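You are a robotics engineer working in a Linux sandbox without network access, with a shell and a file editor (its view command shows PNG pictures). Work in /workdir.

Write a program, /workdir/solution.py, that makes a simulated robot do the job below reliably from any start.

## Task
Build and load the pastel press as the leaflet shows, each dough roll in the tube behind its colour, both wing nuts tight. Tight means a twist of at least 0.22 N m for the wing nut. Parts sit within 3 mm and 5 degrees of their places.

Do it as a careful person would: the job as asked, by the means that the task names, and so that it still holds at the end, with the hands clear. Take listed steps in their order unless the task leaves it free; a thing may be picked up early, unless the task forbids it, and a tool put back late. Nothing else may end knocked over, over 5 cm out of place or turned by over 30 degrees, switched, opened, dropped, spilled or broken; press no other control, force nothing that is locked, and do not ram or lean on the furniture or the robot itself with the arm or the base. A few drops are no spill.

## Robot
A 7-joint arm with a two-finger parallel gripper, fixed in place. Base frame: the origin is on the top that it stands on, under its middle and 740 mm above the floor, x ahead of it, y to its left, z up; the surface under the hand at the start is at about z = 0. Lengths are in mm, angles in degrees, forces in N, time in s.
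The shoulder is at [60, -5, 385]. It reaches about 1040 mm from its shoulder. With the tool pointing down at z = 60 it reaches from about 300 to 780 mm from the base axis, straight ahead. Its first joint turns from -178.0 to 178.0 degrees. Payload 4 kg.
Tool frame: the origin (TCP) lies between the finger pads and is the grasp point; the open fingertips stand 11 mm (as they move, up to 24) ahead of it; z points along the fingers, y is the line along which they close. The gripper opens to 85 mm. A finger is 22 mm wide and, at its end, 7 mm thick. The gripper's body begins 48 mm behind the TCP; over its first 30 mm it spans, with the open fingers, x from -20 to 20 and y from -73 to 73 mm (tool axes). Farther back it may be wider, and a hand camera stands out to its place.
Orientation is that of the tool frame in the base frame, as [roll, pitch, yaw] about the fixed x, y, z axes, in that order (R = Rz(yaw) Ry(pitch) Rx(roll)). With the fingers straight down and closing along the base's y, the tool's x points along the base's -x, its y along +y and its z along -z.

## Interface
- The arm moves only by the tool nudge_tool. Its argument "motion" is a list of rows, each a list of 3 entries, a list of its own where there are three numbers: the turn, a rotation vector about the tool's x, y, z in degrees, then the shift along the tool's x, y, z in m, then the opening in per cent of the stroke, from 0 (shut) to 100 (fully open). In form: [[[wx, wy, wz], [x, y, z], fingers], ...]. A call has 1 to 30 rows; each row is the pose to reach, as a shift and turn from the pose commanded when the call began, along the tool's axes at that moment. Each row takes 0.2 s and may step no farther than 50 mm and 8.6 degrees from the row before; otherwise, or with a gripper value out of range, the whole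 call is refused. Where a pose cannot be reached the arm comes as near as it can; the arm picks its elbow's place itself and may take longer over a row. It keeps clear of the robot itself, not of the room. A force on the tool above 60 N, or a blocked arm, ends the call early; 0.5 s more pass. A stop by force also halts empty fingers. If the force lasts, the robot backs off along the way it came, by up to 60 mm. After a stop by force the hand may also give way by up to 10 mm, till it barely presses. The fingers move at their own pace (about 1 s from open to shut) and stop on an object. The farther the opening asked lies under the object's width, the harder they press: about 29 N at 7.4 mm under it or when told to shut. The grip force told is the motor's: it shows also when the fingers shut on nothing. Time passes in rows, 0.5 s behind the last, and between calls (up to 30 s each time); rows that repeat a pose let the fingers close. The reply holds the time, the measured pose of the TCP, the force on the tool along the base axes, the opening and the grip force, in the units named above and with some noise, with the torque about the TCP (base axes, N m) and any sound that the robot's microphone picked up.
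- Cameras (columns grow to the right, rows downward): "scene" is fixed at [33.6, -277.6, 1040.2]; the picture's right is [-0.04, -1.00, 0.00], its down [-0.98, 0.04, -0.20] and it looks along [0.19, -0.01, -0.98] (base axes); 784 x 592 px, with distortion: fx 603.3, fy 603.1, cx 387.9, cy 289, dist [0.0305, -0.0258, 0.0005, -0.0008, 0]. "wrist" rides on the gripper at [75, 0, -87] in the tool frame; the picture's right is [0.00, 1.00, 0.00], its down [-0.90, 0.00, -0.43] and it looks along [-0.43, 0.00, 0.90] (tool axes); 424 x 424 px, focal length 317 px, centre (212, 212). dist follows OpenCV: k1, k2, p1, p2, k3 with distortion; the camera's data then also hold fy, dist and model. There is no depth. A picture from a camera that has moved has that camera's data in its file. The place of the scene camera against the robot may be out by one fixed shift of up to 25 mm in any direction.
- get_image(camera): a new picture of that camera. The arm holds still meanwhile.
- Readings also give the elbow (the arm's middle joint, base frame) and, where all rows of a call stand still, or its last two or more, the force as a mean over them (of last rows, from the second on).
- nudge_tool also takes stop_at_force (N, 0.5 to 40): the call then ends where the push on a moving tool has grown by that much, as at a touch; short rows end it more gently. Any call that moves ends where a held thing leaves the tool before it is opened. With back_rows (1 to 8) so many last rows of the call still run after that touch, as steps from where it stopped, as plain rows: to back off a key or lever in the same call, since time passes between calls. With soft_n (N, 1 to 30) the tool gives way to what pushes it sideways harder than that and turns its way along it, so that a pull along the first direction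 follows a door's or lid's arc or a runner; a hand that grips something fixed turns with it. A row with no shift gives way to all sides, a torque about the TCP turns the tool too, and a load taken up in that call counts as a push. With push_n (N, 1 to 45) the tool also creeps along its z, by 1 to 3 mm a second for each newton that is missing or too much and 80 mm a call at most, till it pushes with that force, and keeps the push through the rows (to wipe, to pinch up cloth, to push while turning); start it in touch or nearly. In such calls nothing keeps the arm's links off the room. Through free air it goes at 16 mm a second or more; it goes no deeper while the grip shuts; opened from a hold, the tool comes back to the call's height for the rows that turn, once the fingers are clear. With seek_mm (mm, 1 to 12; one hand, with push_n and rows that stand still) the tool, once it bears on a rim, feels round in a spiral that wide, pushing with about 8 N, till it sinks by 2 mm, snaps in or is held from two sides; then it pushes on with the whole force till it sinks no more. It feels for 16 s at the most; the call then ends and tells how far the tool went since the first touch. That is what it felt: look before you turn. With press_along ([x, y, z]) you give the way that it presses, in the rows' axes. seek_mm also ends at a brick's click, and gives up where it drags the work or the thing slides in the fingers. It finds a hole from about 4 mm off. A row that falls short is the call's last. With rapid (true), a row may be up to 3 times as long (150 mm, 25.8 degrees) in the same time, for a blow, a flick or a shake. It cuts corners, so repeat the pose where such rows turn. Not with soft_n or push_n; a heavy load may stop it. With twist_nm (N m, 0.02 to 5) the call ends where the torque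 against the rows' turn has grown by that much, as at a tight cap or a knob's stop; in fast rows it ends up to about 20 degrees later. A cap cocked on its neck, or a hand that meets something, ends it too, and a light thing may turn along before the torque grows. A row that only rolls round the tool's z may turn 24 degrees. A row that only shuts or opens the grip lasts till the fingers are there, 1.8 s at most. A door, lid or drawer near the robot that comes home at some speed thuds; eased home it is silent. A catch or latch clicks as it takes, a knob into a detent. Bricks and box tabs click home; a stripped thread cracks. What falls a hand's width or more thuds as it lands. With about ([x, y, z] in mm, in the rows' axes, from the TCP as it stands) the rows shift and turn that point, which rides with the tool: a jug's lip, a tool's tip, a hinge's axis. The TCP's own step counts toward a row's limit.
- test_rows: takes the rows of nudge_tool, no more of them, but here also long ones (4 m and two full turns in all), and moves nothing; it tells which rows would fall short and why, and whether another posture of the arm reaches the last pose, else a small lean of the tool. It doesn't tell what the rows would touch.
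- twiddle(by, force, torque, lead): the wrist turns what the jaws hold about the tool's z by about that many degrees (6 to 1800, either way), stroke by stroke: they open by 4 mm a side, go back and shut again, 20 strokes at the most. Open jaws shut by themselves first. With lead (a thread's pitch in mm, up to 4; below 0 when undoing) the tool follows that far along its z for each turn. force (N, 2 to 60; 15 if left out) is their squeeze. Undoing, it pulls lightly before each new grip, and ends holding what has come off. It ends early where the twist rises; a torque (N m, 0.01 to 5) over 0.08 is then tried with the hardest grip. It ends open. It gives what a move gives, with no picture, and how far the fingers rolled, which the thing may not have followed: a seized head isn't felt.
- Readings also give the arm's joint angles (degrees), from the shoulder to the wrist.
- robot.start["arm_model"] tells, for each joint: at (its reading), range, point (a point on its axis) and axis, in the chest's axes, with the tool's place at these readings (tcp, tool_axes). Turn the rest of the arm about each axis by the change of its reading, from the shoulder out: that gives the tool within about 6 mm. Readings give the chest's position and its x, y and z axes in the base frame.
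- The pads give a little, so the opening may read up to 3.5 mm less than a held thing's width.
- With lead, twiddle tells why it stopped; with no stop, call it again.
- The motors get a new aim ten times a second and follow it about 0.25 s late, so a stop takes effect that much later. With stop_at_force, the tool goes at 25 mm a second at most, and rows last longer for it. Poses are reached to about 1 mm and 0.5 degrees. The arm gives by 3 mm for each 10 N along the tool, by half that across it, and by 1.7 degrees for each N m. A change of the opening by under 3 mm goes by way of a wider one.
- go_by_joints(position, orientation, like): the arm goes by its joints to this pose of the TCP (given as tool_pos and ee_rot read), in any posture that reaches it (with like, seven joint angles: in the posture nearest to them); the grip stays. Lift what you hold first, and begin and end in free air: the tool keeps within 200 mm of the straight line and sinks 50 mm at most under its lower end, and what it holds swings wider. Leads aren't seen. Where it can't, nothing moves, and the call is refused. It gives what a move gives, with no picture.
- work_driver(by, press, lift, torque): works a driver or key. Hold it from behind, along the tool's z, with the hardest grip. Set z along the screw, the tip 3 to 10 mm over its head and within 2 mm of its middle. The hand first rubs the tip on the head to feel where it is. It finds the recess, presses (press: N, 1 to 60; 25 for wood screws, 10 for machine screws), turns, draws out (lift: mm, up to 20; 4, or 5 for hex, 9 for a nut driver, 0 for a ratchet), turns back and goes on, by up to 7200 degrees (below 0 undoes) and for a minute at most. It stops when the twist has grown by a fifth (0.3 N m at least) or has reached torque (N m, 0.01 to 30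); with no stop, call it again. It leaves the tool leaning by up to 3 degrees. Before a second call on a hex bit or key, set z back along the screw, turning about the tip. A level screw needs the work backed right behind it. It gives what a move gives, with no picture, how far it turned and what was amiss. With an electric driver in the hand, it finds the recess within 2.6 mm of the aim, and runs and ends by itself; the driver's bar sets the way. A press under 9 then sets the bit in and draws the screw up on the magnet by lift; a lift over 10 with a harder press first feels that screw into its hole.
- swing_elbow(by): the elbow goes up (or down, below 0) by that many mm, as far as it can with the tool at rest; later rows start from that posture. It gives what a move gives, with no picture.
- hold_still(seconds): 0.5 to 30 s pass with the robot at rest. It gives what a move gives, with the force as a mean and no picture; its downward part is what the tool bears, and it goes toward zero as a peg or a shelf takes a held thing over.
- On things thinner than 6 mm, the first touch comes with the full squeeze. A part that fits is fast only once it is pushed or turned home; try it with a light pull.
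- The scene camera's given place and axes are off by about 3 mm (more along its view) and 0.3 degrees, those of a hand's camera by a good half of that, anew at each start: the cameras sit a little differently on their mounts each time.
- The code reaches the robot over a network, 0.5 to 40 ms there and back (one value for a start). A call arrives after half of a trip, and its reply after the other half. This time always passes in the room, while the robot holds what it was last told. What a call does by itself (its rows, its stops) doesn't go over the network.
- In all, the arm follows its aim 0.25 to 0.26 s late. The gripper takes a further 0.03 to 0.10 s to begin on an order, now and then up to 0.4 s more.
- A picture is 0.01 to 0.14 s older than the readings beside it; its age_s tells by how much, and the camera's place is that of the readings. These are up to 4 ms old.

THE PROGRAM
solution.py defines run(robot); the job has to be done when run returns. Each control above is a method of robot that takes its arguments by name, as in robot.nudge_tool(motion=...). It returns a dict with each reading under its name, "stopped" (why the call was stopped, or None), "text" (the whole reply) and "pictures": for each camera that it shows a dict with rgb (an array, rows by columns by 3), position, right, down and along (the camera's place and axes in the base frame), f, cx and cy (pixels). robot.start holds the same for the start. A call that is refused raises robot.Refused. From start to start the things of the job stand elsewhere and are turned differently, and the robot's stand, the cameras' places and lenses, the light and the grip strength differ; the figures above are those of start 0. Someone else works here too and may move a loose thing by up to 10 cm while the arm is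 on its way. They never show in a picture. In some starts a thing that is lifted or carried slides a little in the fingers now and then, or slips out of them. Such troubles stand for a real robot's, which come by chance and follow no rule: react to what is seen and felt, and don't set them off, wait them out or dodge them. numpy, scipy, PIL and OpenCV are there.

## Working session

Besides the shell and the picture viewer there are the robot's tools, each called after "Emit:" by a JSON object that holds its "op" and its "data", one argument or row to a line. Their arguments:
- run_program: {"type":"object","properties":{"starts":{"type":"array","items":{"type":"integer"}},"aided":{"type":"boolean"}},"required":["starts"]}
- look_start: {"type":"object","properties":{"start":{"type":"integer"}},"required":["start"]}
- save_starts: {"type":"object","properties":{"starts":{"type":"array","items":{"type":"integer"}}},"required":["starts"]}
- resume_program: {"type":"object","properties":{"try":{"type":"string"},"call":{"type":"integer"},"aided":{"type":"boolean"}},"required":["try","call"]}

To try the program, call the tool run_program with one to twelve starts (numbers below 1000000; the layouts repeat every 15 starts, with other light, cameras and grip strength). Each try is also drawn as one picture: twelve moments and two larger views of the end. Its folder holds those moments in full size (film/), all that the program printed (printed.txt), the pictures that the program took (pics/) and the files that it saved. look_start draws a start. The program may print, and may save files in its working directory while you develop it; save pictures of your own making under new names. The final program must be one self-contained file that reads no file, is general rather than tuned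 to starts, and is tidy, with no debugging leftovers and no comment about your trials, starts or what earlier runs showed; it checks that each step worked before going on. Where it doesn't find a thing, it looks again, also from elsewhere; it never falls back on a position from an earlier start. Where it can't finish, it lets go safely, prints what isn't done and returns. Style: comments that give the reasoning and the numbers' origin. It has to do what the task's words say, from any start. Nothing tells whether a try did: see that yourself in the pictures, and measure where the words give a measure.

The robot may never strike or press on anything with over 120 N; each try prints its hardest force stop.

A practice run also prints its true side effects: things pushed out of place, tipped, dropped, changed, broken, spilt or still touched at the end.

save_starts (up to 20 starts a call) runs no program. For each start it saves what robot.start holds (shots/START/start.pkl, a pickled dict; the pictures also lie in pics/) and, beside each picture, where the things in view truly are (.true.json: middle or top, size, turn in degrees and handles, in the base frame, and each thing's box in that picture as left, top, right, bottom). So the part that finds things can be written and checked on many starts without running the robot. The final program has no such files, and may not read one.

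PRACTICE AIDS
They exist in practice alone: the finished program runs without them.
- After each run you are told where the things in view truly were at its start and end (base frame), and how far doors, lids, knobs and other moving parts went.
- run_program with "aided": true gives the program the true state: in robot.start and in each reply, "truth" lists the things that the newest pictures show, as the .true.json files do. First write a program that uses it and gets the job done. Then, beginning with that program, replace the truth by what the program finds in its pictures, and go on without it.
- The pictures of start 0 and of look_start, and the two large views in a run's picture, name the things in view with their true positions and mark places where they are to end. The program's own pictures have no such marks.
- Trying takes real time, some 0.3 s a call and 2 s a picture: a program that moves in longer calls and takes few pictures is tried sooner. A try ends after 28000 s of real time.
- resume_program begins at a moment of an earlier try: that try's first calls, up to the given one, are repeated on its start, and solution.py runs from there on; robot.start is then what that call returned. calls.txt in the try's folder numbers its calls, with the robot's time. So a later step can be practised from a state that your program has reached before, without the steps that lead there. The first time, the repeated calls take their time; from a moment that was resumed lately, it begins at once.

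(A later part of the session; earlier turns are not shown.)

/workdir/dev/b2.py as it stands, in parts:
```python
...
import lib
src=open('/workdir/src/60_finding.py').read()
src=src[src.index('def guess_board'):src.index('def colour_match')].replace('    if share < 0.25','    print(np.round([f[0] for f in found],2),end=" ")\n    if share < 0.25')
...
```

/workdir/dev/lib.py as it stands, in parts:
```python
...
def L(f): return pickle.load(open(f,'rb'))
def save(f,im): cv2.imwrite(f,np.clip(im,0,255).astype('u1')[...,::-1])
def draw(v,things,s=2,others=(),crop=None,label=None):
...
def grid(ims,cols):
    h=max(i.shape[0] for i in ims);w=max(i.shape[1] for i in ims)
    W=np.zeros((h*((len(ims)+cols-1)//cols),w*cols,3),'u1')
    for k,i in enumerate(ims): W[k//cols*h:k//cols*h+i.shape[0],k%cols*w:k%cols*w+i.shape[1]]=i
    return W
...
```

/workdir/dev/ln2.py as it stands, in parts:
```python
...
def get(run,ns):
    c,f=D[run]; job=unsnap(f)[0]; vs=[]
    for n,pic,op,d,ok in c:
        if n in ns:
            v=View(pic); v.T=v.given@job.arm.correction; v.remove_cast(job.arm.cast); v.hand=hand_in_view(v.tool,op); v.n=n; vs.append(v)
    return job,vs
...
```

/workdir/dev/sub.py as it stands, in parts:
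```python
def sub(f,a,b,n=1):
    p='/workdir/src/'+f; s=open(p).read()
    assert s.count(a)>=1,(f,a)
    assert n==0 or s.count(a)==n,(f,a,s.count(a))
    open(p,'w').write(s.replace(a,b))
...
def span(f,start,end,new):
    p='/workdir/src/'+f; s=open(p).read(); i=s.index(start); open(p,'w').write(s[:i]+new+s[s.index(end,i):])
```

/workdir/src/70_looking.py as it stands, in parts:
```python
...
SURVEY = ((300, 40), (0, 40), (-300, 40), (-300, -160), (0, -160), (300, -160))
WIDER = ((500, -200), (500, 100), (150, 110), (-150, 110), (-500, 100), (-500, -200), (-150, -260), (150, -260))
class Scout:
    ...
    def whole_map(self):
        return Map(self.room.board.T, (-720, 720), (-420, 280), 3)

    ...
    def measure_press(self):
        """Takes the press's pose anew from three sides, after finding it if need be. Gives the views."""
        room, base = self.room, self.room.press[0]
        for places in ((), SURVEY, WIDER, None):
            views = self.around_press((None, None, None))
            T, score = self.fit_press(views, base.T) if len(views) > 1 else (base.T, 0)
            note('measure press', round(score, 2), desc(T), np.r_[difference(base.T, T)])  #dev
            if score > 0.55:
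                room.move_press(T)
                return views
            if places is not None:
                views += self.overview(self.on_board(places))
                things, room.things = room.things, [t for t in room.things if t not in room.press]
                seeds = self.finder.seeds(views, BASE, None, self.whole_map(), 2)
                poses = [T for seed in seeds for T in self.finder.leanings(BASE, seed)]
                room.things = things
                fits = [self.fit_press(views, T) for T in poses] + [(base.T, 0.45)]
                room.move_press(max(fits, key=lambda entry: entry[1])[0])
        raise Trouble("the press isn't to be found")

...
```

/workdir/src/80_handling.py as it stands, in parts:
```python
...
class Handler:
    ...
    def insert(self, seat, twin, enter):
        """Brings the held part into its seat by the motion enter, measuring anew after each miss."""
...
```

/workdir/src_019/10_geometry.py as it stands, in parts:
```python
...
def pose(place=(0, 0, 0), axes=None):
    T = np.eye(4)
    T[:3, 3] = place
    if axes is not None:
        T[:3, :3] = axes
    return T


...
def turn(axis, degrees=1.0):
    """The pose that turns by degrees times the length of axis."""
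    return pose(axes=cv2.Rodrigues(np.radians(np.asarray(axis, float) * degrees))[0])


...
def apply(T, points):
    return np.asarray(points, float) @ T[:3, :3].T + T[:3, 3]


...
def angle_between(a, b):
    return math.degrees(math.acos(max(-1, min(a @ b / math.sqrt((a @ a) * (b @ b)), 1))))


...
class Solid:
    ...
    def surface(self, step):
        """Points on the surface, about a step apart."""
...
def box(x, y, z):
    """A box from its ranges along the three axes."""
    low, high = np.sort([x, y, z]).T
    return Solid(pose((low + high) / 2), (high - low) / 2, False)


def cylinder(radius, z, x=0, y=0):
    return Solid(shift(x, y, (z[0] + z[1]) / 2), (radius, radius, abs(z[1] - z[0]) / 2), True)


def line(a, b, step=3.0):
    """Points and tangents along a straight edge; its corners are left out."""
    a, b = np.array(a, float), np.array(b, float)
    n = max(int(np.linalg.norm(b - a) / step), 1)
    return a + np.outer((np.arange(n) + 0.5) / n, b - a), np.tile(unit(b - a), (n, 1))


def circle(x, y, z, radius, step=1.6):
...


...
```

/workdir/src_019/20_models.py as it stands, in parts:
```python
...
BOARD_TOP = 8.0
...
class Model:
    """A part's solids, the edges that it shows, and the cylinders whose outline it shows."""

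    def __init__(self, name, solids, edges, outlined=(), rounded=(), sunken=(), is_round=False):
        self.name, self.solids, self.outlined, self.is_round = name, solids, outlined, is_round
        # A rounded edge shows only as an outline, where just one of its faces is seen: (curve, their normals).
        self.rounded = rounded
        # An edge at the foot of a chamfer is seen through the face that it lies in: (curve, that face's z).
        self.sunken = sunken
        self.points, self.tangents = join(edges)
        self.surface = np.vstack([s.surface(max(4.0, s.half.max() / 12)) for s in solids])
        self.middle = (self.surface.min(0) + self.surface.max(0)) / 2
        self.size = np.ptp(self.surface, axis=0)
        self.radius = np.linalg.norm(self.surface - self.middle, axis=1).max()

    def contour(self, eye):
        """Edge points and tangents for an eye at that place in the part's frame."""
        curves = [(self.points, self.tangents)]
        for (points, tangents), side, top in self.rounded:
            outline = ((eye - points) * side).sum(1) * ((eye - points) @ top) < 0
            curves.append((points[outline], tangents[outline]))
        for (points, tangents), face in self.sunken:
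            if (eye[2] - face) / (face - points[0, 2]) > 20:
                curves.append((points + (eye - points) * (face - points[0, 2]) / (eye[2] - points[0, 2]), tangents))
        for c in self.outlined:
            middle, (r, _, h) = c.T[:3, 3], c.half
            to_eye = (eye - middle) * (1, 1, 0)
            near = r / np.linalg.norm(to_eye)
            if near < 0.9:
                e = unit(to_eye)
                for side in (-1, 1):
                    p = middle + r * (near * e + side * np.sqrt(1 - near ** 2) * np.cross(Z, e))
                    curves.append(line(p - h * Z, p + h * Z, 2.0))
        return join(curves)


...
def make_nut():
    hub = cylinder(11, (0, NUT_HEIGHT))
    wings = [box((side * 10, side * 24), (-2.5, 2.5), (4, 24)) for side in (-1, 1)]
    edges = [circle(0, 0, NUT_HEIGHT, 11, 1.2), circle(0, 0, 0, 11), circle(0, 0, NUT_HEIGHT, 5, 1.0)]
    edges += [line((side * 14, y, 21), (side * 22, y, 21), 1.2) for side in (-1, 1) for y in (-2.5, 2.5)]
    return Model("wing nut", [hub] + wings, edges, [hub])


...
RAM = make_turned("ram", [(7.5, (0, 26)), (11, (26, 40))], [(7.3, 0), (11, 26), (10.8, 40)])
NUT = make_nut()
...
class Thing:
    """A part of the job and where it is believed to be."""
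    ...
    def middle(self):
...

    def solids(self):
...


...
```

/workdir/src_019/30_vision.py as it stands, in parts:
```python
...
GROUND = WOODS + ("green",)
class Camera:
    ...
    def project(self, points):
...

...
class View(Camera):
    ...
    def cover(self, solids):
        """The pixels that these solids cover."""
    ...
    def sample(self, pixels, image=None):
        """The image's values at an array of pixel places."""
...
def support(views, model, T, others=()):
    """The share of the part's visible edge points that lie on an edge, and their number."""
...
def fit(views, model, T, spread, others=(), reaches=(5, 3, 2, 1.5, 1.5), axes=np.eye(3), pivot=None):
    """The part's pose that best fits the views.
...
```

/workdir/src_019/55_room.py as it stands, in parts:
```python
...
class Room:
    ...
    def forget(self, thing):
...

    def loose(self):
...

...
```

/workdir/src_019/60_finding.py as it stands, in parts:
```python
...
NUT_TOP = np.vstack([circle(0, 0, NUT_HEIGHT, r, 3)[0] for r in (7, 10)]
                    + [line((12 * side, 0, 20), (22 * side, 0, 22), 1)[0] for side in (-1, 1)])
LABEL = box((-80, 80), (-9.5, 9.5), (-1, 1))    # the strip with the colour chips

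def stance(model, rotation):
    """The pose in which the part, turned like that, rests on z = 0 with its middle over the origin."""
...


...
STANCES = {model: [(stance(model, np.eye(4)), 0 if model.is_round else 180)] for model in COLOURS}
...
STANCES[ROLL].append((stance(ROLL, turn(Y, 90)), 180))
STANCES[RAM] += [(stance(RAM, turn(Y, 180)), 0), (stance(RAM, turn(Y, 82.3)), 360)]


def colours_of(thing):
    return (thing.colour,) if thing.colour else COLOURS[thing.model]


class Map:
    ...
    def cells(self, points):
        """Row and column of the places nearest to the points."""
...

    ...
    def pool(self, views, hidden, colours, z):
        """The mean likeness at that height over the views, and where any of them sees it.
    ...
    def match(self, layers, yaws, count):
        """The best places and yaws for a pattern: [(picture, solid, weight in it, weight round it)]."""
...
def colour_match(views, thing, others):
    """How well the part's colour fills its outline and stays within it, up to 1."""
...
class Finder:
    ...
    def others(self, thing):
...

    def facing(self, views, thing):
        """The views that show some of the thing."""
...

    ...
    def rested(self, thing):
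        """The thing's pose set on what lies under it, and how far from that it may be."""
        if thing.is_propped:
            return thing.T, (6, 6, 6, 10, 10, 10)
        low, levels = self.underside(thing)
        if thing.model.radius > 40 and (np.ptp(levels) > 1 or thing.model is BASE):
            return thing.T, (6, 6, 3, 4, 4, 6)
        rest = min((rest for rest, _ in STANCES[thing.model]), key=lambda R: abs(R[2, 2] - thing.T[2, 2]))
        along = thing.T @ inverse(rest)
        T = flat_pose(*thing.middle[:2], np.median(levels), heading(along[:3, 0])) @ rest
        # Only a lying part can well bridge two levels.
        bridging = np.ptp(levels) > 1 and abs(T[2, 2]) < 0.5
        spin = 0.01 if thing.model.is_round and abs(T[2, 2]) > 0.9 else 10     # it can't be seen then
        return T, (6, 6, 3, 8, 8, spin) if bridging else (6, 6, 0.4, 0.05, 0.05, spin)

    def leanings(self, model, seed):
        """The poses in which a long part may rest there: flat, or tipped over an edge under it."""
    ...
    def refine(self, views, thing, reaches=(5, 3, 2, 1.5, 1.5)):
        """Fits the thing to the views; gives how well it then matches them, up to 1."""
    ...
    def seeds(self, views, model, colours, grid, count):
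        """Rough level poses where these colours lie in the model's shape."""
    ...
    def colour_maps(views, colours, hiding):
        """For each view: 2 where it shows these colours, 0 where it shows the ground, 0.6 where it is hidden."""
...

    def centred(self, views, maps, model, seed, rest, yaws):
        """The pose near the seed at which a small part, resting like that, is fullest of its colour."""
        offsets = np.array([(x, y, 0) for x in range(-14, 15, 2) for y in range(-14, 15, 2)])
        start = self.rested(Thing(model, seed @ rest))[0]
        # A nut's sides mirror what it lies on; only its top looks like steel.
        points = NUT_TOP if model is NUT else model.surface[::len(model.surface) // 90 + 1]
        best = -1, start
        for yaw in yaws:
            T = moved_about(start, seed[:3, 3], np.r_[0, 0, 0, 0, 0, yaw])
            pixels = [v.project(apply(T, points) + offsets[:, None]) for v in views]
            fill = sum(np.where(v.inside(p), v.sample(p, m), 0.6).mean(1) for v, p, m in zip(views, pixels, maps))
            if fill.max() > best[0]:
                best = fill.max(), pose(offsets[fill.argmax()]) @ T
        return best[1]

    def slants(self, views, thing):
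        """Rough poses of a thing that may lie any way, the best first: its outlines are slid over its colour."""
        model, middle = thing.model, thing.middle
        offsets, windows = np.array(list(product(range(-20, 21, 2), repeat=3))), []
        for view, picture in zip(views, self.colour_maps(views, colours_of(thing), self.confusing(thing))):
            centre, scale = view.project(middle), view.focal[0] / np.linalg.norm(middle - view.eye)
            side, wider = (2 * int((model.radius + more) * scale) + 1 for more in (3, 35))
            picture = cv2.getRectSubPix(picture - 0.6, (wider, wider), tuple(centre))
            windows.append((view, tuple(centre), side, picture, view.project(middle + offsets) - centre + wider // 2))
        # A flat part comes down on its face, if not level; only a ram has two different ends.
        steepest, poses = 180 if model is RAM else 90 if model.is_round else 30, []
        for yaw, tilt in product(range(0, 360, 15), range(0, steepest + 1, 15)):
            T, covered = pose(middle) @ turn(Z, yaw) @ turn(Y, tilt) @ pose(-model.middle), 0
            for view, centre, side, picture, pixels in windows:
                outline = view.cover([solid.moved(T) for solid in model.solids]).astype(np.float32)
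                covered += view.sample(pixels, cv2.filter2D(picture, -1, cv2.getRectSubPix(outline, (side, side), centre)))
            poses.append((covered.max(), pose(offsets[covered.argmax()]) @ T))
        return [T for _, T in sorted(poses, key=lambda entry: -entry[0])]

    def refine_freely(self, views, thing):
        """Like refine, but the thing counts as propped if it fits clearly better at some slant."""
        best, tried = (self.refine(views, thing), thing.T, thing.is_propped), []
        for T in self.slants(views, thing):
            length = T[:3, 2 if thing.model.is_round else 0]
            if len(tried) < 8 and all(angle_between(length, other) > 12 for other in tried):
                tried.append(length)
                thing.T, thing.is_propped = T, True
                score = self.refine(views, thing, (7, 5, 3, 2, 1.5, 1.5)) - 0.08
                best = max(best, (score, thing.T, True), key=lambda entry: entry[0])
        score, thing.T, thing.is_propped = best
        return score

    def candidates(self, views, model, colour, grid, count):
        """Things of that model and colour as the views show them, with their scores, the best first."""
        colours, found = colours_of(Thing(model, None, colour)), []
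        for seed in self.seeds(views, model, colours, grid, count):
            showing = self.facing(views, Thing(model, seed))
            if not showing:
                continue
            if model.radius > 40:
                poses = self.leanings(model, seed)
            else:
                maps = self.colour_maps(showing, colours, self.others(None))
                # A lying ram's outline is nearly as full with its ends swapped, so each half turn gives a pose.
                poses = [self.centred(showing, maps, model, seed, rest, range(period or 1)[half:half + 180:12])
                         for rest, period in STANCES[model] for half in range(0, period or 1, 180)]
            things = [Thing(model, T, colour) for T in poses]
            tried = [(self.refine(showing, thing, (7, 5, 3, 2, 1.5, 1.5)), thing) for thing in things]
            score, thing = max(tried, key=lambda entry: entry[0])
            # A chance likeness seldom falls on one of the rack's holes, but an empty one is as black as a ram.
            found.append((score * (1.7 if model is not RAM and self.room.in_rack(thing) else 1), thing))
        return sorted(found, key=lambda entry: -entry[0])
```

View /workdir/v/a.png

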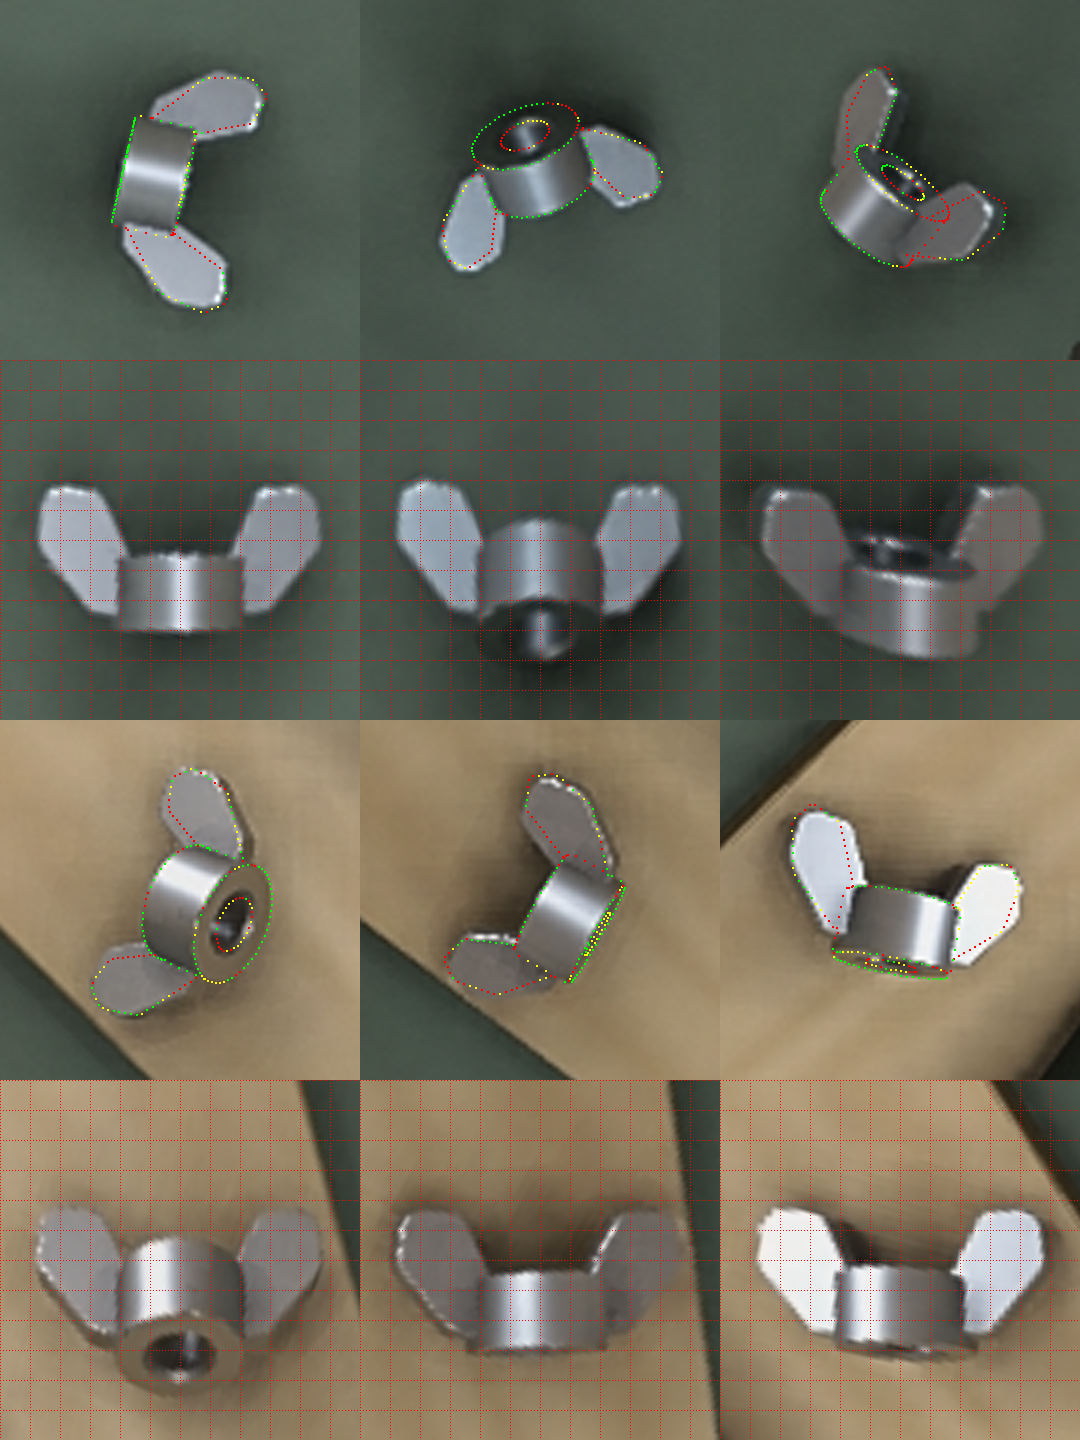

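```bash
cd /workdir && cat > dev/ln3.py <<'E'
import sys; sys.path.insert(0,'/workdir/dev')
from ln2 import *
res=L('/workdir/v/ln2.pkl')
P=[(11,2.6),(14.5,3),(23,13),(23.7,18),(21.5,23.5),(14.5,23.7),(9.3,13)]
def mk2(th):
    hub=cylinder(11,(0,12)); wings=[box((s*10,s*24),(-th,th),(2,24)) for s in(-1,1)]
    e=[circle(0,0,12,10.8,1.2),circle(0,0,0,10.8,1.2),circle(0,0,12,5,1),circle(0,0,0,5,1)]
    e+=[line((s*a[0],y,a[1]),(s*b[0],y,b[1]),1.2) for s in(-1,1) for y in(-th,th) for a,b in zip(P,P[1:])]
    return Model('wing nut',[hub]+wings,e,[hub])
ims=[]
for run,ns in (('020_start81',(1116,1118,1120,1114,1130,937)),('020_start89',(827,829,831,942,944,946))):
    job,vs=get(run,ns); vs.sort(key=lambda v:np.linalg.norm(v.eye-res[run][:3,3]))
    for th in (1.0,1.5,2.5,2.0):
        m=mk2(th); best=[]
        for r in (-10,-5,0,5,10):
            T=fit(vs,m,res[run]@turn(Z,r),(6,6,6,15,15,15),(),(4,3,2,1.5,1.5,1.5)); best.append((support(vs,m,T)[0],T))
        s,T=max(best,key=lambda e:e[0]); print(run,th,round(s,3),T[2],np.degrees(np.arcsin(T[2,:3])), apply(T,m.solids[0].surface(1))[:,2].min())
    for v in vs[:3]: ims.append(draw(v,[Thing(m,T)],4,crop=90))
save('/workdir/v/a.png',grid(ims,3))
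E
time python3 dev/ln3.py; cat dev/mock.py dev/stress.py dev/why.py
```

```text
020_start81 1.0 0.716 [-0.26  0.97 -0.   11.05] [-14.79  75.21  -0.13] 0.03368366813287871
020_start81 1.5 0.733 [-0.25  0.97 -0.01 10.92] [-14.58  75.42  -0.37] -0.14895074649318474
020_start81 2.5 0.739 [-0.25  0.97 -0.01 10.55] [-14.56  75.42  -0.73] -0.5863940317037422
020_start81 2.0 0.739 [-0.25  0.97 -0.01 10.74] [-14.53  75.46  -0.57] -0.3658072766982432
020_start89 1.0 0.744 [ 0.02  0.81 -0.58 24.56] [  1.4   54.53 -35.44] 8.644153009708731
020_start89 1.5 0.753 [ 0.02  0.81 -0.58 24.31] [  1.33  54.32 -35.65] 8.389443113319878
020_start89 2.5 0.753 [ 0.02  0.81 -0.59 23.93] [  1.34  53.99 -35.97] 7.986541348156873
020_start89 2.0 0.76 [ 0.02  0.81 -0.59 24.12] [  1.34  54.14 -35.82] 8.182276602078261
# mock.py run : the recorded survey, then a blind kinematic robot with believing eyes, to shake out slips of the pen
import sys; sys.path.insert(0,'/workdir/dev')
import lib
from lib import *
G=vars(lib)
recs=list(islice(records('/workdir/runs/'+sys.argv[1]),40))
def note(*a):
    if a[0] in ('TROUBLE','--','mount','missing','chips','dragged') or len(sys.argv)>2: print(*[('%.2f'%x if isinstance(x,float) else x) for x in a],flush=True)
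G['note']=note
class R:
    class Refused(Exception): pass
    def __init__(s): s.start=recs[0][3]; s.n=0; s.live=False; s.calls=0
    def rep(s,stopped=None):
        q=job.arm.kinematics.joints(s.T)
        return {'tool_pos':s.T[:3,3]-job.arm.offset,'ee_rot':Rotation.from_matrix(s.T[:3,:3]).as_euler('xyz',degrees=True),'grip_width':s.w,'contact_force':[0,0,0],'wrist_torque':[0,0,s.tq],'joint angles':q if q is not None else np.zeros(7),'stopped':stopped}
    def get_image(s,camera):
        if not s.live: return s.old('get_image')
        p=dict(recs[0][3]['pictures'][camera]); C=s.T@MOUNT; p.update(position=C[:3,3],right=C[:3,0],down=C[:3,1],along=C[:3,2]); return {'pictures':{camera:p}}
    def old(s,name):
        while True:
            s.n+=1
            if recs[s.n][1]==name or name!='get_image' and recs[s.n][1]!='get_image': return recs[s.n][3]
            if name!='get_image': s.n-=1; return recs[s.n][3] if 'tool_pos' in recs[s.n][3] else recs[s.n-1][3]
    def go_by_joints(s,position,orientation,like):
        if not s.live: return s.old('go')
        s.T=pose(position+job.arm.offset,Rotation.from_euler('xyz',orientation,degrees=True).as_matrix()); return s.rep()
    def nudge_tool(s,motion,**o):
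        if not s.live: return s.old('nudge_tool')
        s.calls+=1; assert 1<=len(motion)<=30
        prev=np.eye(4)
        for r,m,f in motion:
            P=pose(np.array(m)*1000)@turn(r); a,b=difference(prev,P); prev=P; assert 0<=f<=100
            if np.linalg.norm(a)>50 or np.linalg.norm(b)>(24 if np.abs(b[:2]).max()<1e-6 and np.linalg.norm(a)<1e-6 else 8.6): raise R.Refused('step %s %s'%(a,b))
        fr=sys._getframe(); names=[]
        while fr: names.append(fr.f_code.co_name); loc=fr.f_locals if fr.f_code.co_name in('descend','pick','run_down','pull_up') and 'loc' not in locals() else locals().get('loc'); fr=fr.f_back
        ask=f*0.85; stopped=None; s.tq=0
        if 'descend' in names and 'stop_at_force' in o and (lambda h:h<0)(((s.T@P)-s.home)[:3,3]@Z-(4.5 if 'thread' in names else 0)):
            s.T=s.T@P; s.T[2,3]=s.home[2,3]+(4.5 if 'thread' in names else 0); return s.rep('stopped by force')
        if 'thread' in names and o.get('stop_at_force')==5: return s.rep('stopped by force')
        s.T=s.T@P
        if 'pick' in names and ask<s.w-3 and s.face and abs(ask-s.face.width+s.face.squeeze)<0.1: s.w=s.face.width; s.hold=ask
        elif abs(ask-s.hold)>0.1: s.hold=-9; s.w=10 if 'drag' in names and ask<1 else 47 if 'run_down' in names and ask<30 else 21 if 'feels' in names and ask<20 else ask
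        if 'pull_up' in names and 'roll_to' not in names and 'roll' in names:
            if 'twist_nm' in o: stopped='twist'; s.k=0
            else: s.k+=1; s.tq=0.1*s.k
        return s.rep(stopped)
r=R(); job=Job(r); job.read_the_leaflet(); print('survey done',r.n,[(m.name,c) for m,c in job.scout.missing()],flush=True)
r.live=True; r.T=job.arm.T; r.w=85; r.tq=0; r.hold=-9; r.face=None; r.k=0
# the real looking is run, but its results are thrown away
def believing(cls,name,value):
    real=getattr(cls,name)
    def f(self,*a,**k):
        keep=[(t,t.T) for t in job.room.things+[x for x in a if isinstance(x,Thing)]]; grip=job.hand.grip
        real(self,*a,**k)
        for t,T in keep: t.T=T
        job.hand.grip=grip
        return value
    setattr(cls,name,f)
believing(Finder,'refine',0.8); believing(Hand,'see_grip',True); believing(Scout,'see_press',True); believing(Scout,'shows_roll',True); believing(Scout,'shows_seated',True)
Scout.fit_press=lambda s,v,T:(T,0.9)
_pick=Handler.pick
def pick(s,t,g): r.face=g.face; return _pick(s,t,g)
Handler.pick=pick
_d=Handler.descend
def descend(s,seat,home,st): r.home=home; return _d(s,seat,home,st)
Handler.descend=descend
job.do(); job.stand_clear(); print('undone:',job.undone(),r.calls)
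# stress.py seed0 seed1 : random placements, blind kinematic robot, eyes that believe everything
import sys,time; sys.path.insert(0,'/workdir/dev')
import lib
from lib import *
G=vars(lib); _S=lib._S; _tb=lib._tb
RUNS=['019_start60','019_start61','019_start63','019_start64','019_start69','019_start72','019_start74','019_start67','018_start50','018_start53','018_start55','018_start56','018_start58']
LOG=[]
def note(*a):
    if a[0].startswith(('TROUBLE','--','dragged','cramped')): LOG.append(' '.join(str('%.1f'%x if isinstance(x,float) else x).replace('\n','') for x in a))
G['note']=note
class R:
    class Refused(Exception): pass
    def rep(s,stopped=None):
        q=job.arm.kinematics.joints(s.T)
        return {'tool_pos':s.T[:3,3]-job.arm.offset,'ee_rot':Rotation.from_matrix(s.T[:3,:3]).as_euler('xyz',degrees=True),'grip_width':s.w,'contact_force':[0,0,0],'wrist_torque':[0,0,s.tq],'joint angles':q if q is not None else np.zeros(7),'stopped':stopped}
    def go_by_joints(s,position,orientation,like):
        s.T=pose(position+job.arm.offset,Rotation.from_euler('xyz',orientation,degrees=True).as_matrix()); return s.rep()
    def nudge_tool(s,motion,**o):
        s.calls+=1; r,m,f=motion[-1]; P=pose(np.array(m)*1000)@turn(r)
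        fr=sys._getframe(); names=[]
        while fr: names.append(fr.f_code.co_name); fr=fr.f_back
        ask=f*0.85; stopped=None; s.tq=0
        if 'descend' in names and 'stop_at_force' in o and ((s.T@P)-s.home)[:3,3]@Z-(4.5 if 'thread' in names else 0)<0:
            s.T=s.T@P; s.T[2,3]=s.home[2,3]+(4.5 if 'thread' in names else 0); return s.rep('stopped by force')
        if 'thread' in names and o.get('stop_at_force')==5: return s.rep('stopped by force')
        if 'set_down' in names and o.get('stop_at_force')==2.5 and (s.T@P)[2,3]<s.T[2,3] and s.T[2,3]-(s.T@P)[2,3]<15:
            s.T=shift(0,0,6)@s.T@P; return s.rep('stopped by force')
        s.T=s.T@P
        if 'pick' in names and ask<s.w-3 and s.face and abs(ask-s.face.width+s.face.squeeze)<0.1: s.w=s.face.width; s.hold=ask
        elif abs(ask-s.hold)>0.1: s.hold=-9; s.w=10 if 'drag' in names and ask<1 else 47 if 'run_down' in names and ask<30 else 21 if 'feels' in names and ask<20 else ask
        if 'pull_up' in names and 'roll_to' not in names and 'roll' in names:
            if 'twist_nm' in o: stopped='twist'; s.k=0
            else: s.k+=1; s.tq=0.1*s.k
        return s.rep(stopped)
class V:
    def __init__(s,T): s.eye=(T@MOUNT)[:3,3]
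Hand.picture=lambda s:V(s.arm.T)
Finder.refine=lambda *a,**k:0.8; Hand.see_grip=lambda *a,**k:True; Scout.see_press=lambda *a:True
G['fit']=lambda views,model,T,*a,**k:T
Scout.shows_roll=lambda s,roll:bool(s.look_at(roll,leans=(17,21) if roll.colour=='white' else (0,6,12,17,21))) and not s.__dict__.get('blind')
Scout.shows_seated=lambda s,part,sides:bool(s.look_at(part,[],(24,12,36,48) if part.model.is_round else LEANS))
def settle(room,finder,t):
    seed=flat_pose(*t.T[:2,3],0,heading(t.T[:3,0])); keep=room.things; room.things=[room.board,room.rack]
    T=finder.leanings(t.model,seed)[0]; room.things=keep; return T
Scout.fit_press=lambda s,v,T:(settle(s.room,s.finder,s.room.press[0]),0.9)
Scout.doubt=lambda s,t:None
def recover(s):
    s.free_the_hand(); s.scout.overview(s.scout.on_board(SURVEY))
Job.recover=recover
_pick=Handler.pick
def pick(s,t,g): r.face=g.face; return _pick(s,t,g)
Handler.pick=pick
_d=Handler.descend
def descend(s,seat,home,st): r.home=home; return _d(s,seat,home,st)
Handler.descend=descend
G['MISHAPS_IN_A_ROW']=1
def scatter(job,rng):
    room=job.room; B=room.board.T; loose=room.loose(); base=room.press[0]
    movers=[base]+[t for t in loose if t.model in (SLAB,BLOCK,BAR,RAM,NUT)]
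    room.things=[t for t in room.things if t not in movers]
    HOME={BASE:(0,-45),SLAB:(-250,-80),BLOCK:(-255,0),BAR:(-250,70)}
    for t in movers:
        for k in range(3000):
            m=t.model; rest=STANCES[m][0][0]; yaw=rng.uniform(-180,180)
            if m in HOME:
                x,y=HOME[m]
                if k>0 or rng.random()<(0.8 if m is BASE else 0.45):
                    a=rng.uniform(0,7); d=rng.uniform(40,220); x+=d*np.cos(a); y+=d*np.sin(a)
                else: yaw=0
            elif m is RAM:
                x,y=rng.uniform(-115,440),rng.uniform(-270,180); rest=STANCES[m][rng.choice(3,p=(0.7,0.12,0.18))][0]
            else: x,y=rng.uniform(-135,160),rng.uniform(-20,100)
            t.T=B@flat_pose(x,y,0,yaw); t.T[2,3]=0; t.T=t.T@rest
            out=np.hypot(*t.middle[:2])
            if not (260<out<(620 if m is BASE else 830)) and not (m in HOME and yaw==0): continue
            pts=apply(t.T,m.surface); lv=room.levels(pts)
            if m.radius>40:
                if lv.max()>9: continue
                t.T=settle(room,job.scout.finder,t)
                if t.T[2,2]<0.99: continue
            else:
                if np.ptp(lv)>0.5 or lv.max()>9: continue
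                t.T=shift(0,0,lv.mean())@t.T
            pts=apply(t.T,m.surface)
            if room.clutter.distance(pts).min()<25 or apply(inverse(B),pts)[:,1].max()>200: continue
            if min(s.distance(pts).min() for s in STAND+room.solids(room.board))<(8 if yaw==0 else 20): continue
            break
        else: return False
        room.things.append(t)
    return True
for seed in eval(sys.argv[1]):
    rng=np.random.default_rng(seed); run=RUNS[seed%len(RUNS)]
    while True:
        r=R(); job,_=unsnap(sorted(glob.glob('/workdir/runs/%s/snap*_step.pkl'%run))[1],r)
        if scatter(job,rng): break
    r.T=job.arm.T; r.w=85; r.tq=0; r.hold=-9; r.face=None; r.k=0; r.calls=0
    start=[(str(t),t.middle[:2].round().tolist(),round(heading(t.T[:3,0])),round(t.T[2,2],1)) for t in job.room.things if t.model in (BASE,SLAB,BLOCK,BAR,RAM,NUT)]
    job.slider.handler=job.handler; LOG.clear(); t0=time.time()
    def keep(tag,extra):
        if tag!='step':
            import os; os.makedirs('/workdir/dev/st',exist_ok=True); os.chdir('/workdir/dev/st'); _S['n']=seed; lib._snap(tag,extra)
    G['snap']=keep
    import io,contextlib
    try:
        with contextlib.redirect_stdout(io.StringIO()): job.do(); job.stand_clear()
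    except Exception as e: LOG.append('TROUBLE CRASH '+_tb.format_exc())
    bad=[l for l in LOG if 'TROUBLE' in l]
    print(seed,run,'OK' if job.tight else 'FAIL','%.0fs'%(time.time()-t0),r.calls,'drags',sum('dragged' in l for l in LOG),'cleared',sum('clearing' in l or 'neighbour' in l for l in LOG),'detours',sum(' False ' in l for l in LOG if l[0]=='-'),bad[:2],flush=True)
    if not job.tight: print('    base',start[0],'now',job.room.press[0].middle.round(),[s for s in start if s[0] in bad[-1]],[l[:120] for l in LOG if 'cramped' in l][-1:],flush=True)
import sys,time; sys.path.insert(0,'/workdir/dev')
from lib import *
def top(job,T):
    room=job.room; im=np.full((330,330,3),255,'u1'); c=T[:2,3]
    px=lambda p:(np.c_[c[1]-p[:,1],c[0]-p[:,0]]*0.7+165).astype(int)
    g=room.clutter.grid.places[room.clutter.clearance[:,:,2]<0]
    def dots(p,col):
        for q in px(p): cv2.circle(im,tuple(map(int,q)),1,col,-1)
    dots(g,(255,200,200))
    for s in STAND: dots(s.surface(12),(150,150,150))
    for t in room.things:
        col=(230,200,150) if t in (room.board,room.rack) else (0,120,0) if t in room.press else (255,0,0) if np.allclose(t.T,T) else (0,0,255)
        if t in (room.board,room.rack): dots(apply(t.T,t.model.points),col)
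        else: dots(apply(t.T,t.model.surface),col)
    return im
ims=[]
for n in sys.argv[1:]:
    job,T=unsnap('/workdir/dev/st/snap%04d_nogrip.pkl'%int(n)); P=job.planner
    t=[t for t in job.room.loose() if np.allclose(t.T,T)][0]; seat=job.pending()[0]
    picks=[]
    for k,face in enumerate(FACES[t.model]):
        for cost,G in P.grips(t.model,face,(t.T,),True):
            for U in twins(t.model,t.T):
                if P.strain(U@G)<np.inf and P.pick_cost(t,face,U@G,G)[1]: picks.append((k,round(angle_between((U@G)[:3,2],-Z))))
    face=FACES[t.model][0]
    places=[round(angle_between(G[:3,2],-Z)) for c,G in P.grips(t.model,face,(seat.T,),False) if P.best_place(t,face,G,seat)[1] is not None and (t.model is not NUT or G[2,2]<-0.9999)]
    print(n,t,t.middle.round(),'up %.1f'%t.T[2,2],'picks',len(picks),sorted(set(picks))[:9],'places',sorted(set(places)),'pending',len(job.pending()),'spots',[len(list(P.spots(t,*s))) for s in STANCES[t.model]],'slacks',job.slider.slacks(job.room.press[0].T).round())
    im=top(job,T); cv2.putText(im,n,(3,14),0,0.5,(0,0,0)); ims.append(np.pad(im,((1,1),(1,1),(0,0))))
while len(ims)%4: ims.append(0*ims[0])
save('/workdir/v/a.png',np.vstack([np.hstack(ims[i:i+4]) for i in range(0,len(ims),4)]))
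real	0m11.679s
user	0m10.778s
sys	0m0.719s
```

View /workdir/v/a.png

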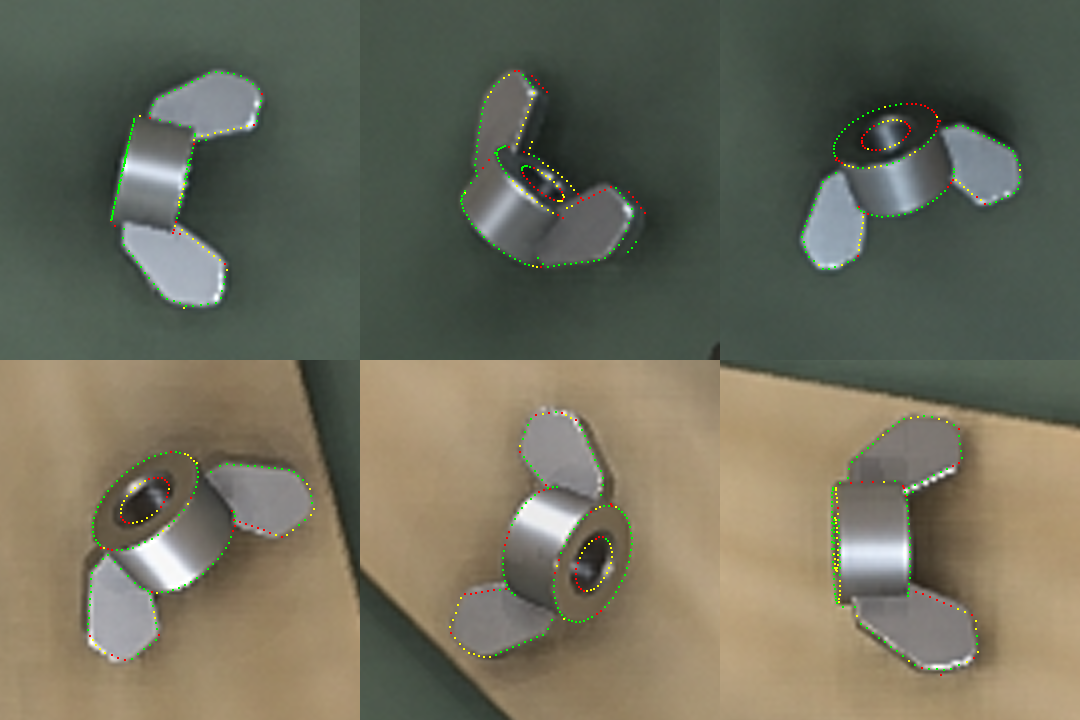

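```bash
cd /workdir && rm -rf src_020 && cp -r src src_020 && cat dev/sub.py && cat dev/f11.py && cat dev/fall.py | head -50
```

```text
def sub(f,a,b,n=1):
    p='/workdir/src/'+f; s=open(p).read()
    assert s.count(a)>=1,(f,a)
    assert n==0 or s.count(a)==n,(f,a,s.count(a))
    open(p,'w').write(s.replace(a,b))
def tail(f,start,new):
    p='/workdir/src/'+f; s=open(p).read(); open(p,'w').write(s[:s.index(start)]+new)
def span(f,start,end,new):
    p='/workdir/src/'+f; s=open(p).read(); i=s.index(start); open(p,'w').write(s[:i]+new+s[s.index(end,i):])
# survey of recorded runs, offline
import sys; sys.path.insert(0,'/workdir/dev')
from f9 import *
import resource
for run in sys.argv[1:]:
    t0=time.time(); st,views,truth,cast=load2(run,15); views=views[:6]
    job=Job(FakeRobot(st)); room=job.room; room.set_board(find_board(views)); log=[]
    lib.note=lambda *a: log.append(a)
    job.scout.take_stock(views,SURE); m1=[m.name for m,c in job.scout.missing()]
    job.scout.take_stock(views,LIKELY); room.set_clutter(Clutter(views,room))
    bad=[(str(t),t.middle.round()) for t in room.loose() if t.model is not NUT and min([np.linalg.norm(t.middle-u['centre']) for u in truth if t.model.name in u['name']]+[99])>6]
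    sc={}
    for a in log:
        if a[0]=='found': sc.setdefault(a[1].model.name[:4],[]).append(a[2])
    print(run,m1,[m.name for m,c in job.scout.missing()],bad,{k:float(min(v)) for k,v in sc.items()},'%.0fs'%(time.time()-t0),resource.getrusage(0).ru_maxrss//1024,flush=True)
import sys; sys.path.insert(0,'/workdir/dev')
from lib import *
import re
for d in sorted(glob.glob('/workdir/runs/'+sys.argv[1])):
    falls=[(int(l.split()[0]),re.search(r'FALL (.*?) \[',l).group(1),l[l.index('['):].strip()) for l in open(d+'/notes.txt') if 'LET FALL' in l]
    recs=[(r[0],r[3].get('truth')) for r in records(d) if r[3].get('truth')]
    for n,name,at in falls:
        key=name.split()[-1]; col=name.split()[0] if 'roll' in name else ''
        before={tuple(t['centre']) for k,tr in recs if k<n for t in tr if key in t['name']}
        after={(tuple(map(int,t['centre'])),int(t['tilt'])) for k,tr in recs if n<k<n+30 for t in tr if key in t['name'] and col in t['name'] and all(np.abs(np.subtract(t['centre'],b)).max()>3 for b in before) and t['centre'][2]<145}
        print(d[-2:],n,name,at,sorted(after)[:3])
```

```bash
cd /workdir && cat > dev/e1.py <<'E'
import sys; sys.path.insert(0,'/workdir/dev')
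from sub import *
f='20_models.py'
sub(f,'''outlined=(), rounded=(), sunken=(), is_round=False):''','''outlined=(), rounded=(), sunken=(), flats=(), is_round=False):''')
sub(f,'''        self.sunken = sunken
''','''        self.sunken = sunken
        # A thin plate's outline is clear only within 45 degrees of its face: (curve, that face's normal).
        self.flats = flats
''')
sub(f,'''        for c in self.outlined:
''','''        curves += [curve for curve, normal in self.flats if angle_between(eye - self.middle, normal) < 45]
        for c in self.outlined:
''')
sub(f,'''    return Model("wing nut", [hub] + wings, edges, [hub])
''','''    corners = (11, 2.6), (14.5, 3), (23, 13), (23.7, 18), (21.5, 23.5), (14.5, 23.7), (9.3, 13)
    flats = [(line((side * a[0], y, a[1]), (side * b[0], y, b[1]), 1.2), y * Y)
             for side in (-1, 1) for y in (-2.5, 2.5) for a, b in zip(corners, corners[1:])]
    return Model("wing nut", [hub] + wings, edges, [hub], flats=flats)
''')
f='60_finding.py'
sub(f,'''LABEL = box''','''NUT_SIDE = np.vstack([circle(x, z, 0, 3.5, 2)[0][:, (0, 2, 1)] for x, z in ((-18, 18), (-14, 9), (0, 6), (14, 9), (18, 18))])
LABEL = box''')
sub(f,'''(stance(RAM, turn(Y, 82.3)), 360)]
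''','''(stance(RAM, turn(Y, 82.3)), 360)]
# A nut lies on its hub's side, with either wing dipping 15 degrees, or on both wings and the hub's upper rim.
STANCES[NUT] += [(stance(NUT, turn(Y, tilt) @ turn(Z, 90 + dip)), 360) for tilt, dip in ((90, -15), (90, 15), (126, 0))]
''')
sub(f,'''        rest = min((rest for rest, _ in STANCES[thing.model]), key=lambda R: abs(R[2, 2] - thing.T[2, 2]))
''','''        x, y, z = thing.T[2, :3]        # the way up in the part; x y tells which of a nut's wings dips
        rest = min((R for R, _ in STANCES[thing.model]), key=lambda R: abs(R[2, 2] - z) + abs(R[2, 0] * R[2, 1] - x * y))
''')
sub(f,'''abs(T[2, 2]) < 0.5
''','''abs(T[2, 2]) < 0.9
''')
sub(f,'''        # A nut's sides mirror what it lies on; only its top looks like steel.
        points = NUT_TOP if model is NUT else model.surface[::len(model.surface) // 90 + 1]
''','''        points = model.surface[::len(model.surface) // 90 + 1]
        if model is NUT:
            # Only what faces up looks like steel; the rest mirrors what the nut lies on.
            points = NUT_TOP if rest[2, 2] > 0.9 else NUT_SIDE
''')
span(f,'''    def slants(self''','''    def slants(self''','''    def restings(self, views, thing, seed):
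        """Rough poses near the seed for each way in which a small part can rest."""
        maps = self.colour_maps(views, colours_of(thing), self.others(thing))
        # A lying ram's outline is nearly as full with its ends swapped, so each half turn gives a pose.
        return [self.centred(views, maps, thing.model, seed, rest, range(period or 1)[half:half + 180:12])
                for rest, period in STANCES[thing.model] for half in range(0, period or 1, 180)]

''')
span(f,'''        best, tried = (self.refine(views, thing)''','''        score, thing.T, thing.is_propped = best''','''        best, tried, starts = (self.refine(views, thing), thing.T, thing.is_propped), [], []
        for T in self.slants(views, thing):
            length = T[:3, 2 if thing.model.is_round else 0]
            if len(tried) < 8 and all(angle_between(length, other) > 12 for other in tried):
                tried.append(length)
                starts.append((T, True))
        if thing.model is NUT:
            starts += product(self.restings(views, thing, pose(thing.middle * (1, 1, 0))), (False, True))
        for thing.T, thing.is_propped in starts:
            score = self.refine(views, thing, (7, 5, 3, 2, 1.5, 1.5)) - 0.08 * thing.is_propped
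            best = max(best, (score, thing.T, thing.is_propped), key=lambda entry: entry[0])
''')
span(f,'''        colours, found = colours_of(Thing(model, None, colour)), []''','''            things = [Thing(model, T, colour)''','''        wanted, found = Thing(model, None, colour), []
        for seed in self.seeds(views, model, colours_of(wanted), grid, count):
            showing = self.facing(views, Thing(model, seed))
            if not showing:
                continue
            poses = self.leanings(model, seed) if model.radius > 40 else self.restings(showing, wanted, seed)
''')
f='70_looking.py'
sub(f,'''        for places in ((), SURVEY, WIDER, None):
''','''        # A part that has fallen on the base hides its edges, so less will do once no better place is found.
        for places, least in (((), 0.55), (SURVEY, 0.5), (WIDER, 0.45), (None, 0.4)):
''')
sub(f,'''            if score > 0.55:''','''            if score > least:''')
f='90_job.py'
sub(f,'= 7, 30','= 12, 40')
E
python3 dev/e1.py && cat > dev/ln4.py <<'E'
import sys,time; sys.path.insert(0,'/workdir/dev')
from ln2 import *
res=L('/workdir/v/ln2.pkl'); ims=[]
for run,groups,close in (('020_start81',((930,960),(1040,1062),(1165,1186),(1237,1262)),(1116,1118,1120)),('020_start89',((700,731),(770,800),(896,922),(956,980)),(827,829,831))):
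    for lo,hi in groups:
        job,vs=get(run,range(lo,hi)); F=job.scout.finder; t0=time.time()
        for t in job.room.loose():
            if t.model is NUT: job.room.forget(t)
        c=F.candidates(vs,NUT,None,job.scout.whole_map(),4)
        print(run,len(vs),[(round(s,2),t.middle.round().tolist(),t.T[2,:3].round(2).tolist()) for s,t in c],'%.0fs'%(time.time()-t0))
    job,vs=get(run,close); F=job.scout.finder
    for t in job.room.loose():
            if t.model is NUT: job.room.forget(t)
    t=Thing(NUT,pose(apply(res[run],NUT.middle)+(4,-3,2))@pose(-NUT.middle)); t0=time.time()
    print('free',F.refine_freely(vs,t),t.is_propped,t.T[2],[round(F.refine([v],t),2) for v in vs],time.time()-t0)
    ims+=[draw(v,[t],4,crop=90) for v in vs]
save('/workdir/v/a.png',grid(ims,3))
E
time python3 dev/ln4.py
```

```text
020_start81 11 [(np.float64(0.29), [-157.0, 509.0, 11.0], [-0.26, 0.97, 0.0]), (np.float64(0.27), [752.0, 510.0, 11.0], [0.26, 0.97, -0.0]), (np.float64(0.18), [870.0, 505.0, 9.0], [-0.0, 0.81, -0.59]), (np.float64(0.17), [27.0, 521.0, 12.0], [0.0, -0.0, 1.0])] 5s
020_start81 8 [(np.float64(0.39), [154.0, 127.0, 11.0], [-0.26, 0.97, -0.0]), (np.float64(0.38), [-360.0, 499.0, 11.0], [0.26, 0.97, 0.0]), (np.float64(0.23), [744.0, 506.0, 12.0], [-0.0, 0.0, 1.0]), (np.float64(0.16), [530.0, 459.0, 11.0], [-0.26, 0.97, -0.0])] 5s
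020_start81 8 [(np.float64(0.4), [625.0, -32.0, 11.0], [-0.26, 0.97, 0.0]), (np.float64(0.31), [306.0, 130.0, 11.0], [0.15, 0.97, 0.18]), (np.float64(0.19), [-288.0, 39.0, 12.0], [-0.0, -0.0, 1.0]), (np.float64(0.09), [711.0, -124.0, 9.0], [0.0, 0.81, -0.59])] 6s
020_start81 10 [(np.float64(0.46), [625.0, -33.0, 11.0], [-0.26, 0.97, 0.0]), (np.float64(0.2), [281.0, 405.0, 9.0], [-0.0, 0.81, -0.59]), (np.float64(0.19), [866.0, 500.0, 11.0], [-0.26, 0.97, -0.0]), (np.float64(0.14), [-62.0, 504.0, 9.0], [-0.0, 0.81, -0.59])] 5s
free 0.5026292516221794 False [-0.26  0.97 -0.   10.39] [np.float64(0.59), np.float64(0.3), np.float64(0.53)] 5.216058969497681
020_start89 11 [(np.float64(0.69), [284.0, -226.0, 12.0], [-0.0, 0.0, 1.0]), (np.float64(0.29), [254.0, 289.0, 9.0], [-0.0, 0.81, -0.59]), (np.float64(0.2), [500.0, 173.0, 11.0], [0.26, 0.97, 0.0]), (np.float64(0.07), [174.0, 308.0, 9.0], [0.0, 0.81, -0.59])] 9s
020_start89 12 [(np.float64(0.53), [441.0, 52.0, 17.0], [0.0, 0.81, -0.59]), (np.float64(0.41), [236.0, 369.0, 11.0], [-0.26, 0.97, -0.0]), (np.float64(0.29), [14.0, 237.0, 11.0], [-0.26, 0.97, -0.0]), (np.float64(0.26), [63.0, -81.0, 9.0], [0.0, 0.81, -0.59])] 7s
020_start89 10 [(np.float64(0.54), [441.0, 52.0, 17.0], [0.0, 0.81, -0.59]), (np.float64(0.18), [903.0, -189.0, 11.0], [0.26, 0.97, -0.0]), (np.float64(0.1), [53.0, 639.0, 11.0], [-0.26, 0.97, 0.0]), (np.float64(0.0), [-18.0, 557.0, 12.0], [-0.0, 0.0, 1.0])] 5s
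020_start89 7 [(np.float64(0.38), [374.0, 313.0, 9.0], [-0.0, 0.81, -0.59]), (np.float64(0.33), [331.0, 377.0, 9.0], [-0.0, 0.81, -0.59]), (np.float64(0.3), [239.0, 320.0, 12.0], [-0.0, -0.0, 1.0]), (np.float64(0.3), [457.0, -306.0, 9.0], [0.0, 0.81, -0.59])] 3s
free 0.5894213899069358 False [ 0.    0.81 -0.59 23.73] [np.float64(0.53), np.float64(0.58), np.float64(0.64)] 6.2812864780426025
real	1m1.575s
user	1m1.323s
sys	0m1.340s
```

```bash
cd /workdir && cat > dev/ln5.py <<'E'
import sys,time; sys.path.insert(0,'/workdir/dev')
from ln2 import *
res=L('/workdir/v/ln2.pkl'); ims=[]
for run,groups,close in (('020_start81',((930,960),(1040,1062),(1165,1186),(1237,1262)),(1116,1118,1120)),('020_start89',((700,731),(770,800),(896,922),(956,980)),(827,829,831))):
    p=apply(res[run],NUT.middle)
    for lo,hi in groups:
        job,vs=get(run,range(lo,hi)); F=job.scout.finder; t0=time.time()
        for t in job.room.loose():
            if t.model is NUT: job.room.forget(t)
        grid_=job.scout.whole_map()
        hidden = [cv2.dilate(v.cover(v.hand + F.others(None)), np.ones((5, 5))) for v in vs]
        ground, seen = grid_.pool(vs, hidden, GROUND, BOARD_TOP)
        picture = np.max([grid_.pool(vs, hidden, ('steel',), z)[0] for z in (12, 20, 30)], 0)
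        disc=cylinder(10,(-1,1)); side=box((-20,20),(-9,9),(-1,1))
        rank=lambda S:[i for i,T in enumerate(S) if np.linalg.norm((T[:3,3]-p)[:2])<16][:1]
        a=grid_.match([(picture, disc, 1, -0.7), (seen - ground, disc, 0, -0.6)], [0], 30)
        b=grid_.match([(picture, side, 1, -0.7), (seen - ground, side, 0.3, -1)], range(0,180,30), 30)
        c=grid_.match([(picture, side, 0.5, -0.5), (seen - ground, side, 0.5, -0.5), (ground, side, 0, 0.5)], range(0,180,30), 30)
        d=grid_.match([(picture, cylinder(20,(-1,1)), 1, -0.7), (seen - ground, cylinder(20,(-1,1)), 1, -2)], [0], 30)
        t=Thing(NUT,res[run]); sv=F.facing(vs,t); o=F.others(t)
        print(run,len(sv),rank(a),rank(b),rank(c),rank(d),'edges %.2f colour %.2f'%(support(sv,NUT,t.T,o)[0],colour_match(sv,t,o)))
        r,cc=grid_.cells(p); im=np.dstack([picture,seen-ground,1-seen])*255
        if len(ims)<4 and lo in (930,1040,700,956): im=cv2.resize(im.astype('u1'),None,fx=1.4,fy=1.4); cv2.circle(im,(int(cc*1.4),int(r*1.4)),20,(255,255,255)); ims.append(im)
    job,vs=get(run,close); F=job.scout.finder
    for v in vs: 
        t=Thing(NUT,res[run]); F.refine(vs,t); print('  close edges %.2f colour %.2f'%(support([v],NUT,t.T)[0],colour_match([v],t,[])), v.sample(v.project(apply(t.T,[(18,0,17),(-18,0,17)])),v.tone).round(2).tolist())
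save('/workdir/v/a.png',grid(ims,2))
E
time python3 dev/ln5.py
```

```text
020_start81 2 [5] [4] [1] [5] edges 0.70 colour 0.48
020_start81 1 [] [] [26] [] edges 0.61 colour 0.16
020_start81 1 [1] [6] [0] [3] edges 0.67 colour 0.32
020_start81 1 [2] [7] [2] [12] edges 0.66 colour 0.44
  close edges 0.76 colour 0.63 [[5.239999771118164, -0.07999999821186066, 0.09000000357627869], [5.429999828338623, -0.07999999821186066, 0.10000000149011612]]
  close edges 0.71 colour 0.18 [[5.190000057220459, -0.11999999731779099, 0.10999999940395355], [5.340000152587891, -0.11999999731779099, 0.11999999731779099]]
  close edges 0.63 colour 0.68 [[4.920000076293945, -0.009999999776482582, -0.0], [4.889999866485596, -0.03999999910593033, 0.05000000074505806]]
020_start89 4 [7] [4] [1] [4] edges 0.68 colour 0.63
020_start89 4 [3] [3] [0] [5] edges 0.63 colour 0.64
020_start89 4 [2] [0] [0] [1] edges 0.65 colour 0.65
020_start89 2 [5] [3] [0] [5] edges 0.60 colour 0.66
  close edges 0.66 colour 0.61 [[5.03000020980835, 0.029999999329447746, -0.019999999552965164], [5.179999828338623, 0.009999999776482582, -0.0]]
  close edges 0.67 colour 0.74 [[4.849999904632568, 0.05000000074505806, -0.05999999865889549], [4.900000095367432, 0.03999999910593033, -0.03999999910593033]]
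  close edges 0.72 colour 0.77 [[5.539999961853027, -0.03999999910593033, 0.05000000074505806], [5.650000095367432, -0.0, -0.009999999776482582]]
real	0m25.479s
user	0m24.397s
sys	0m1.445s
```

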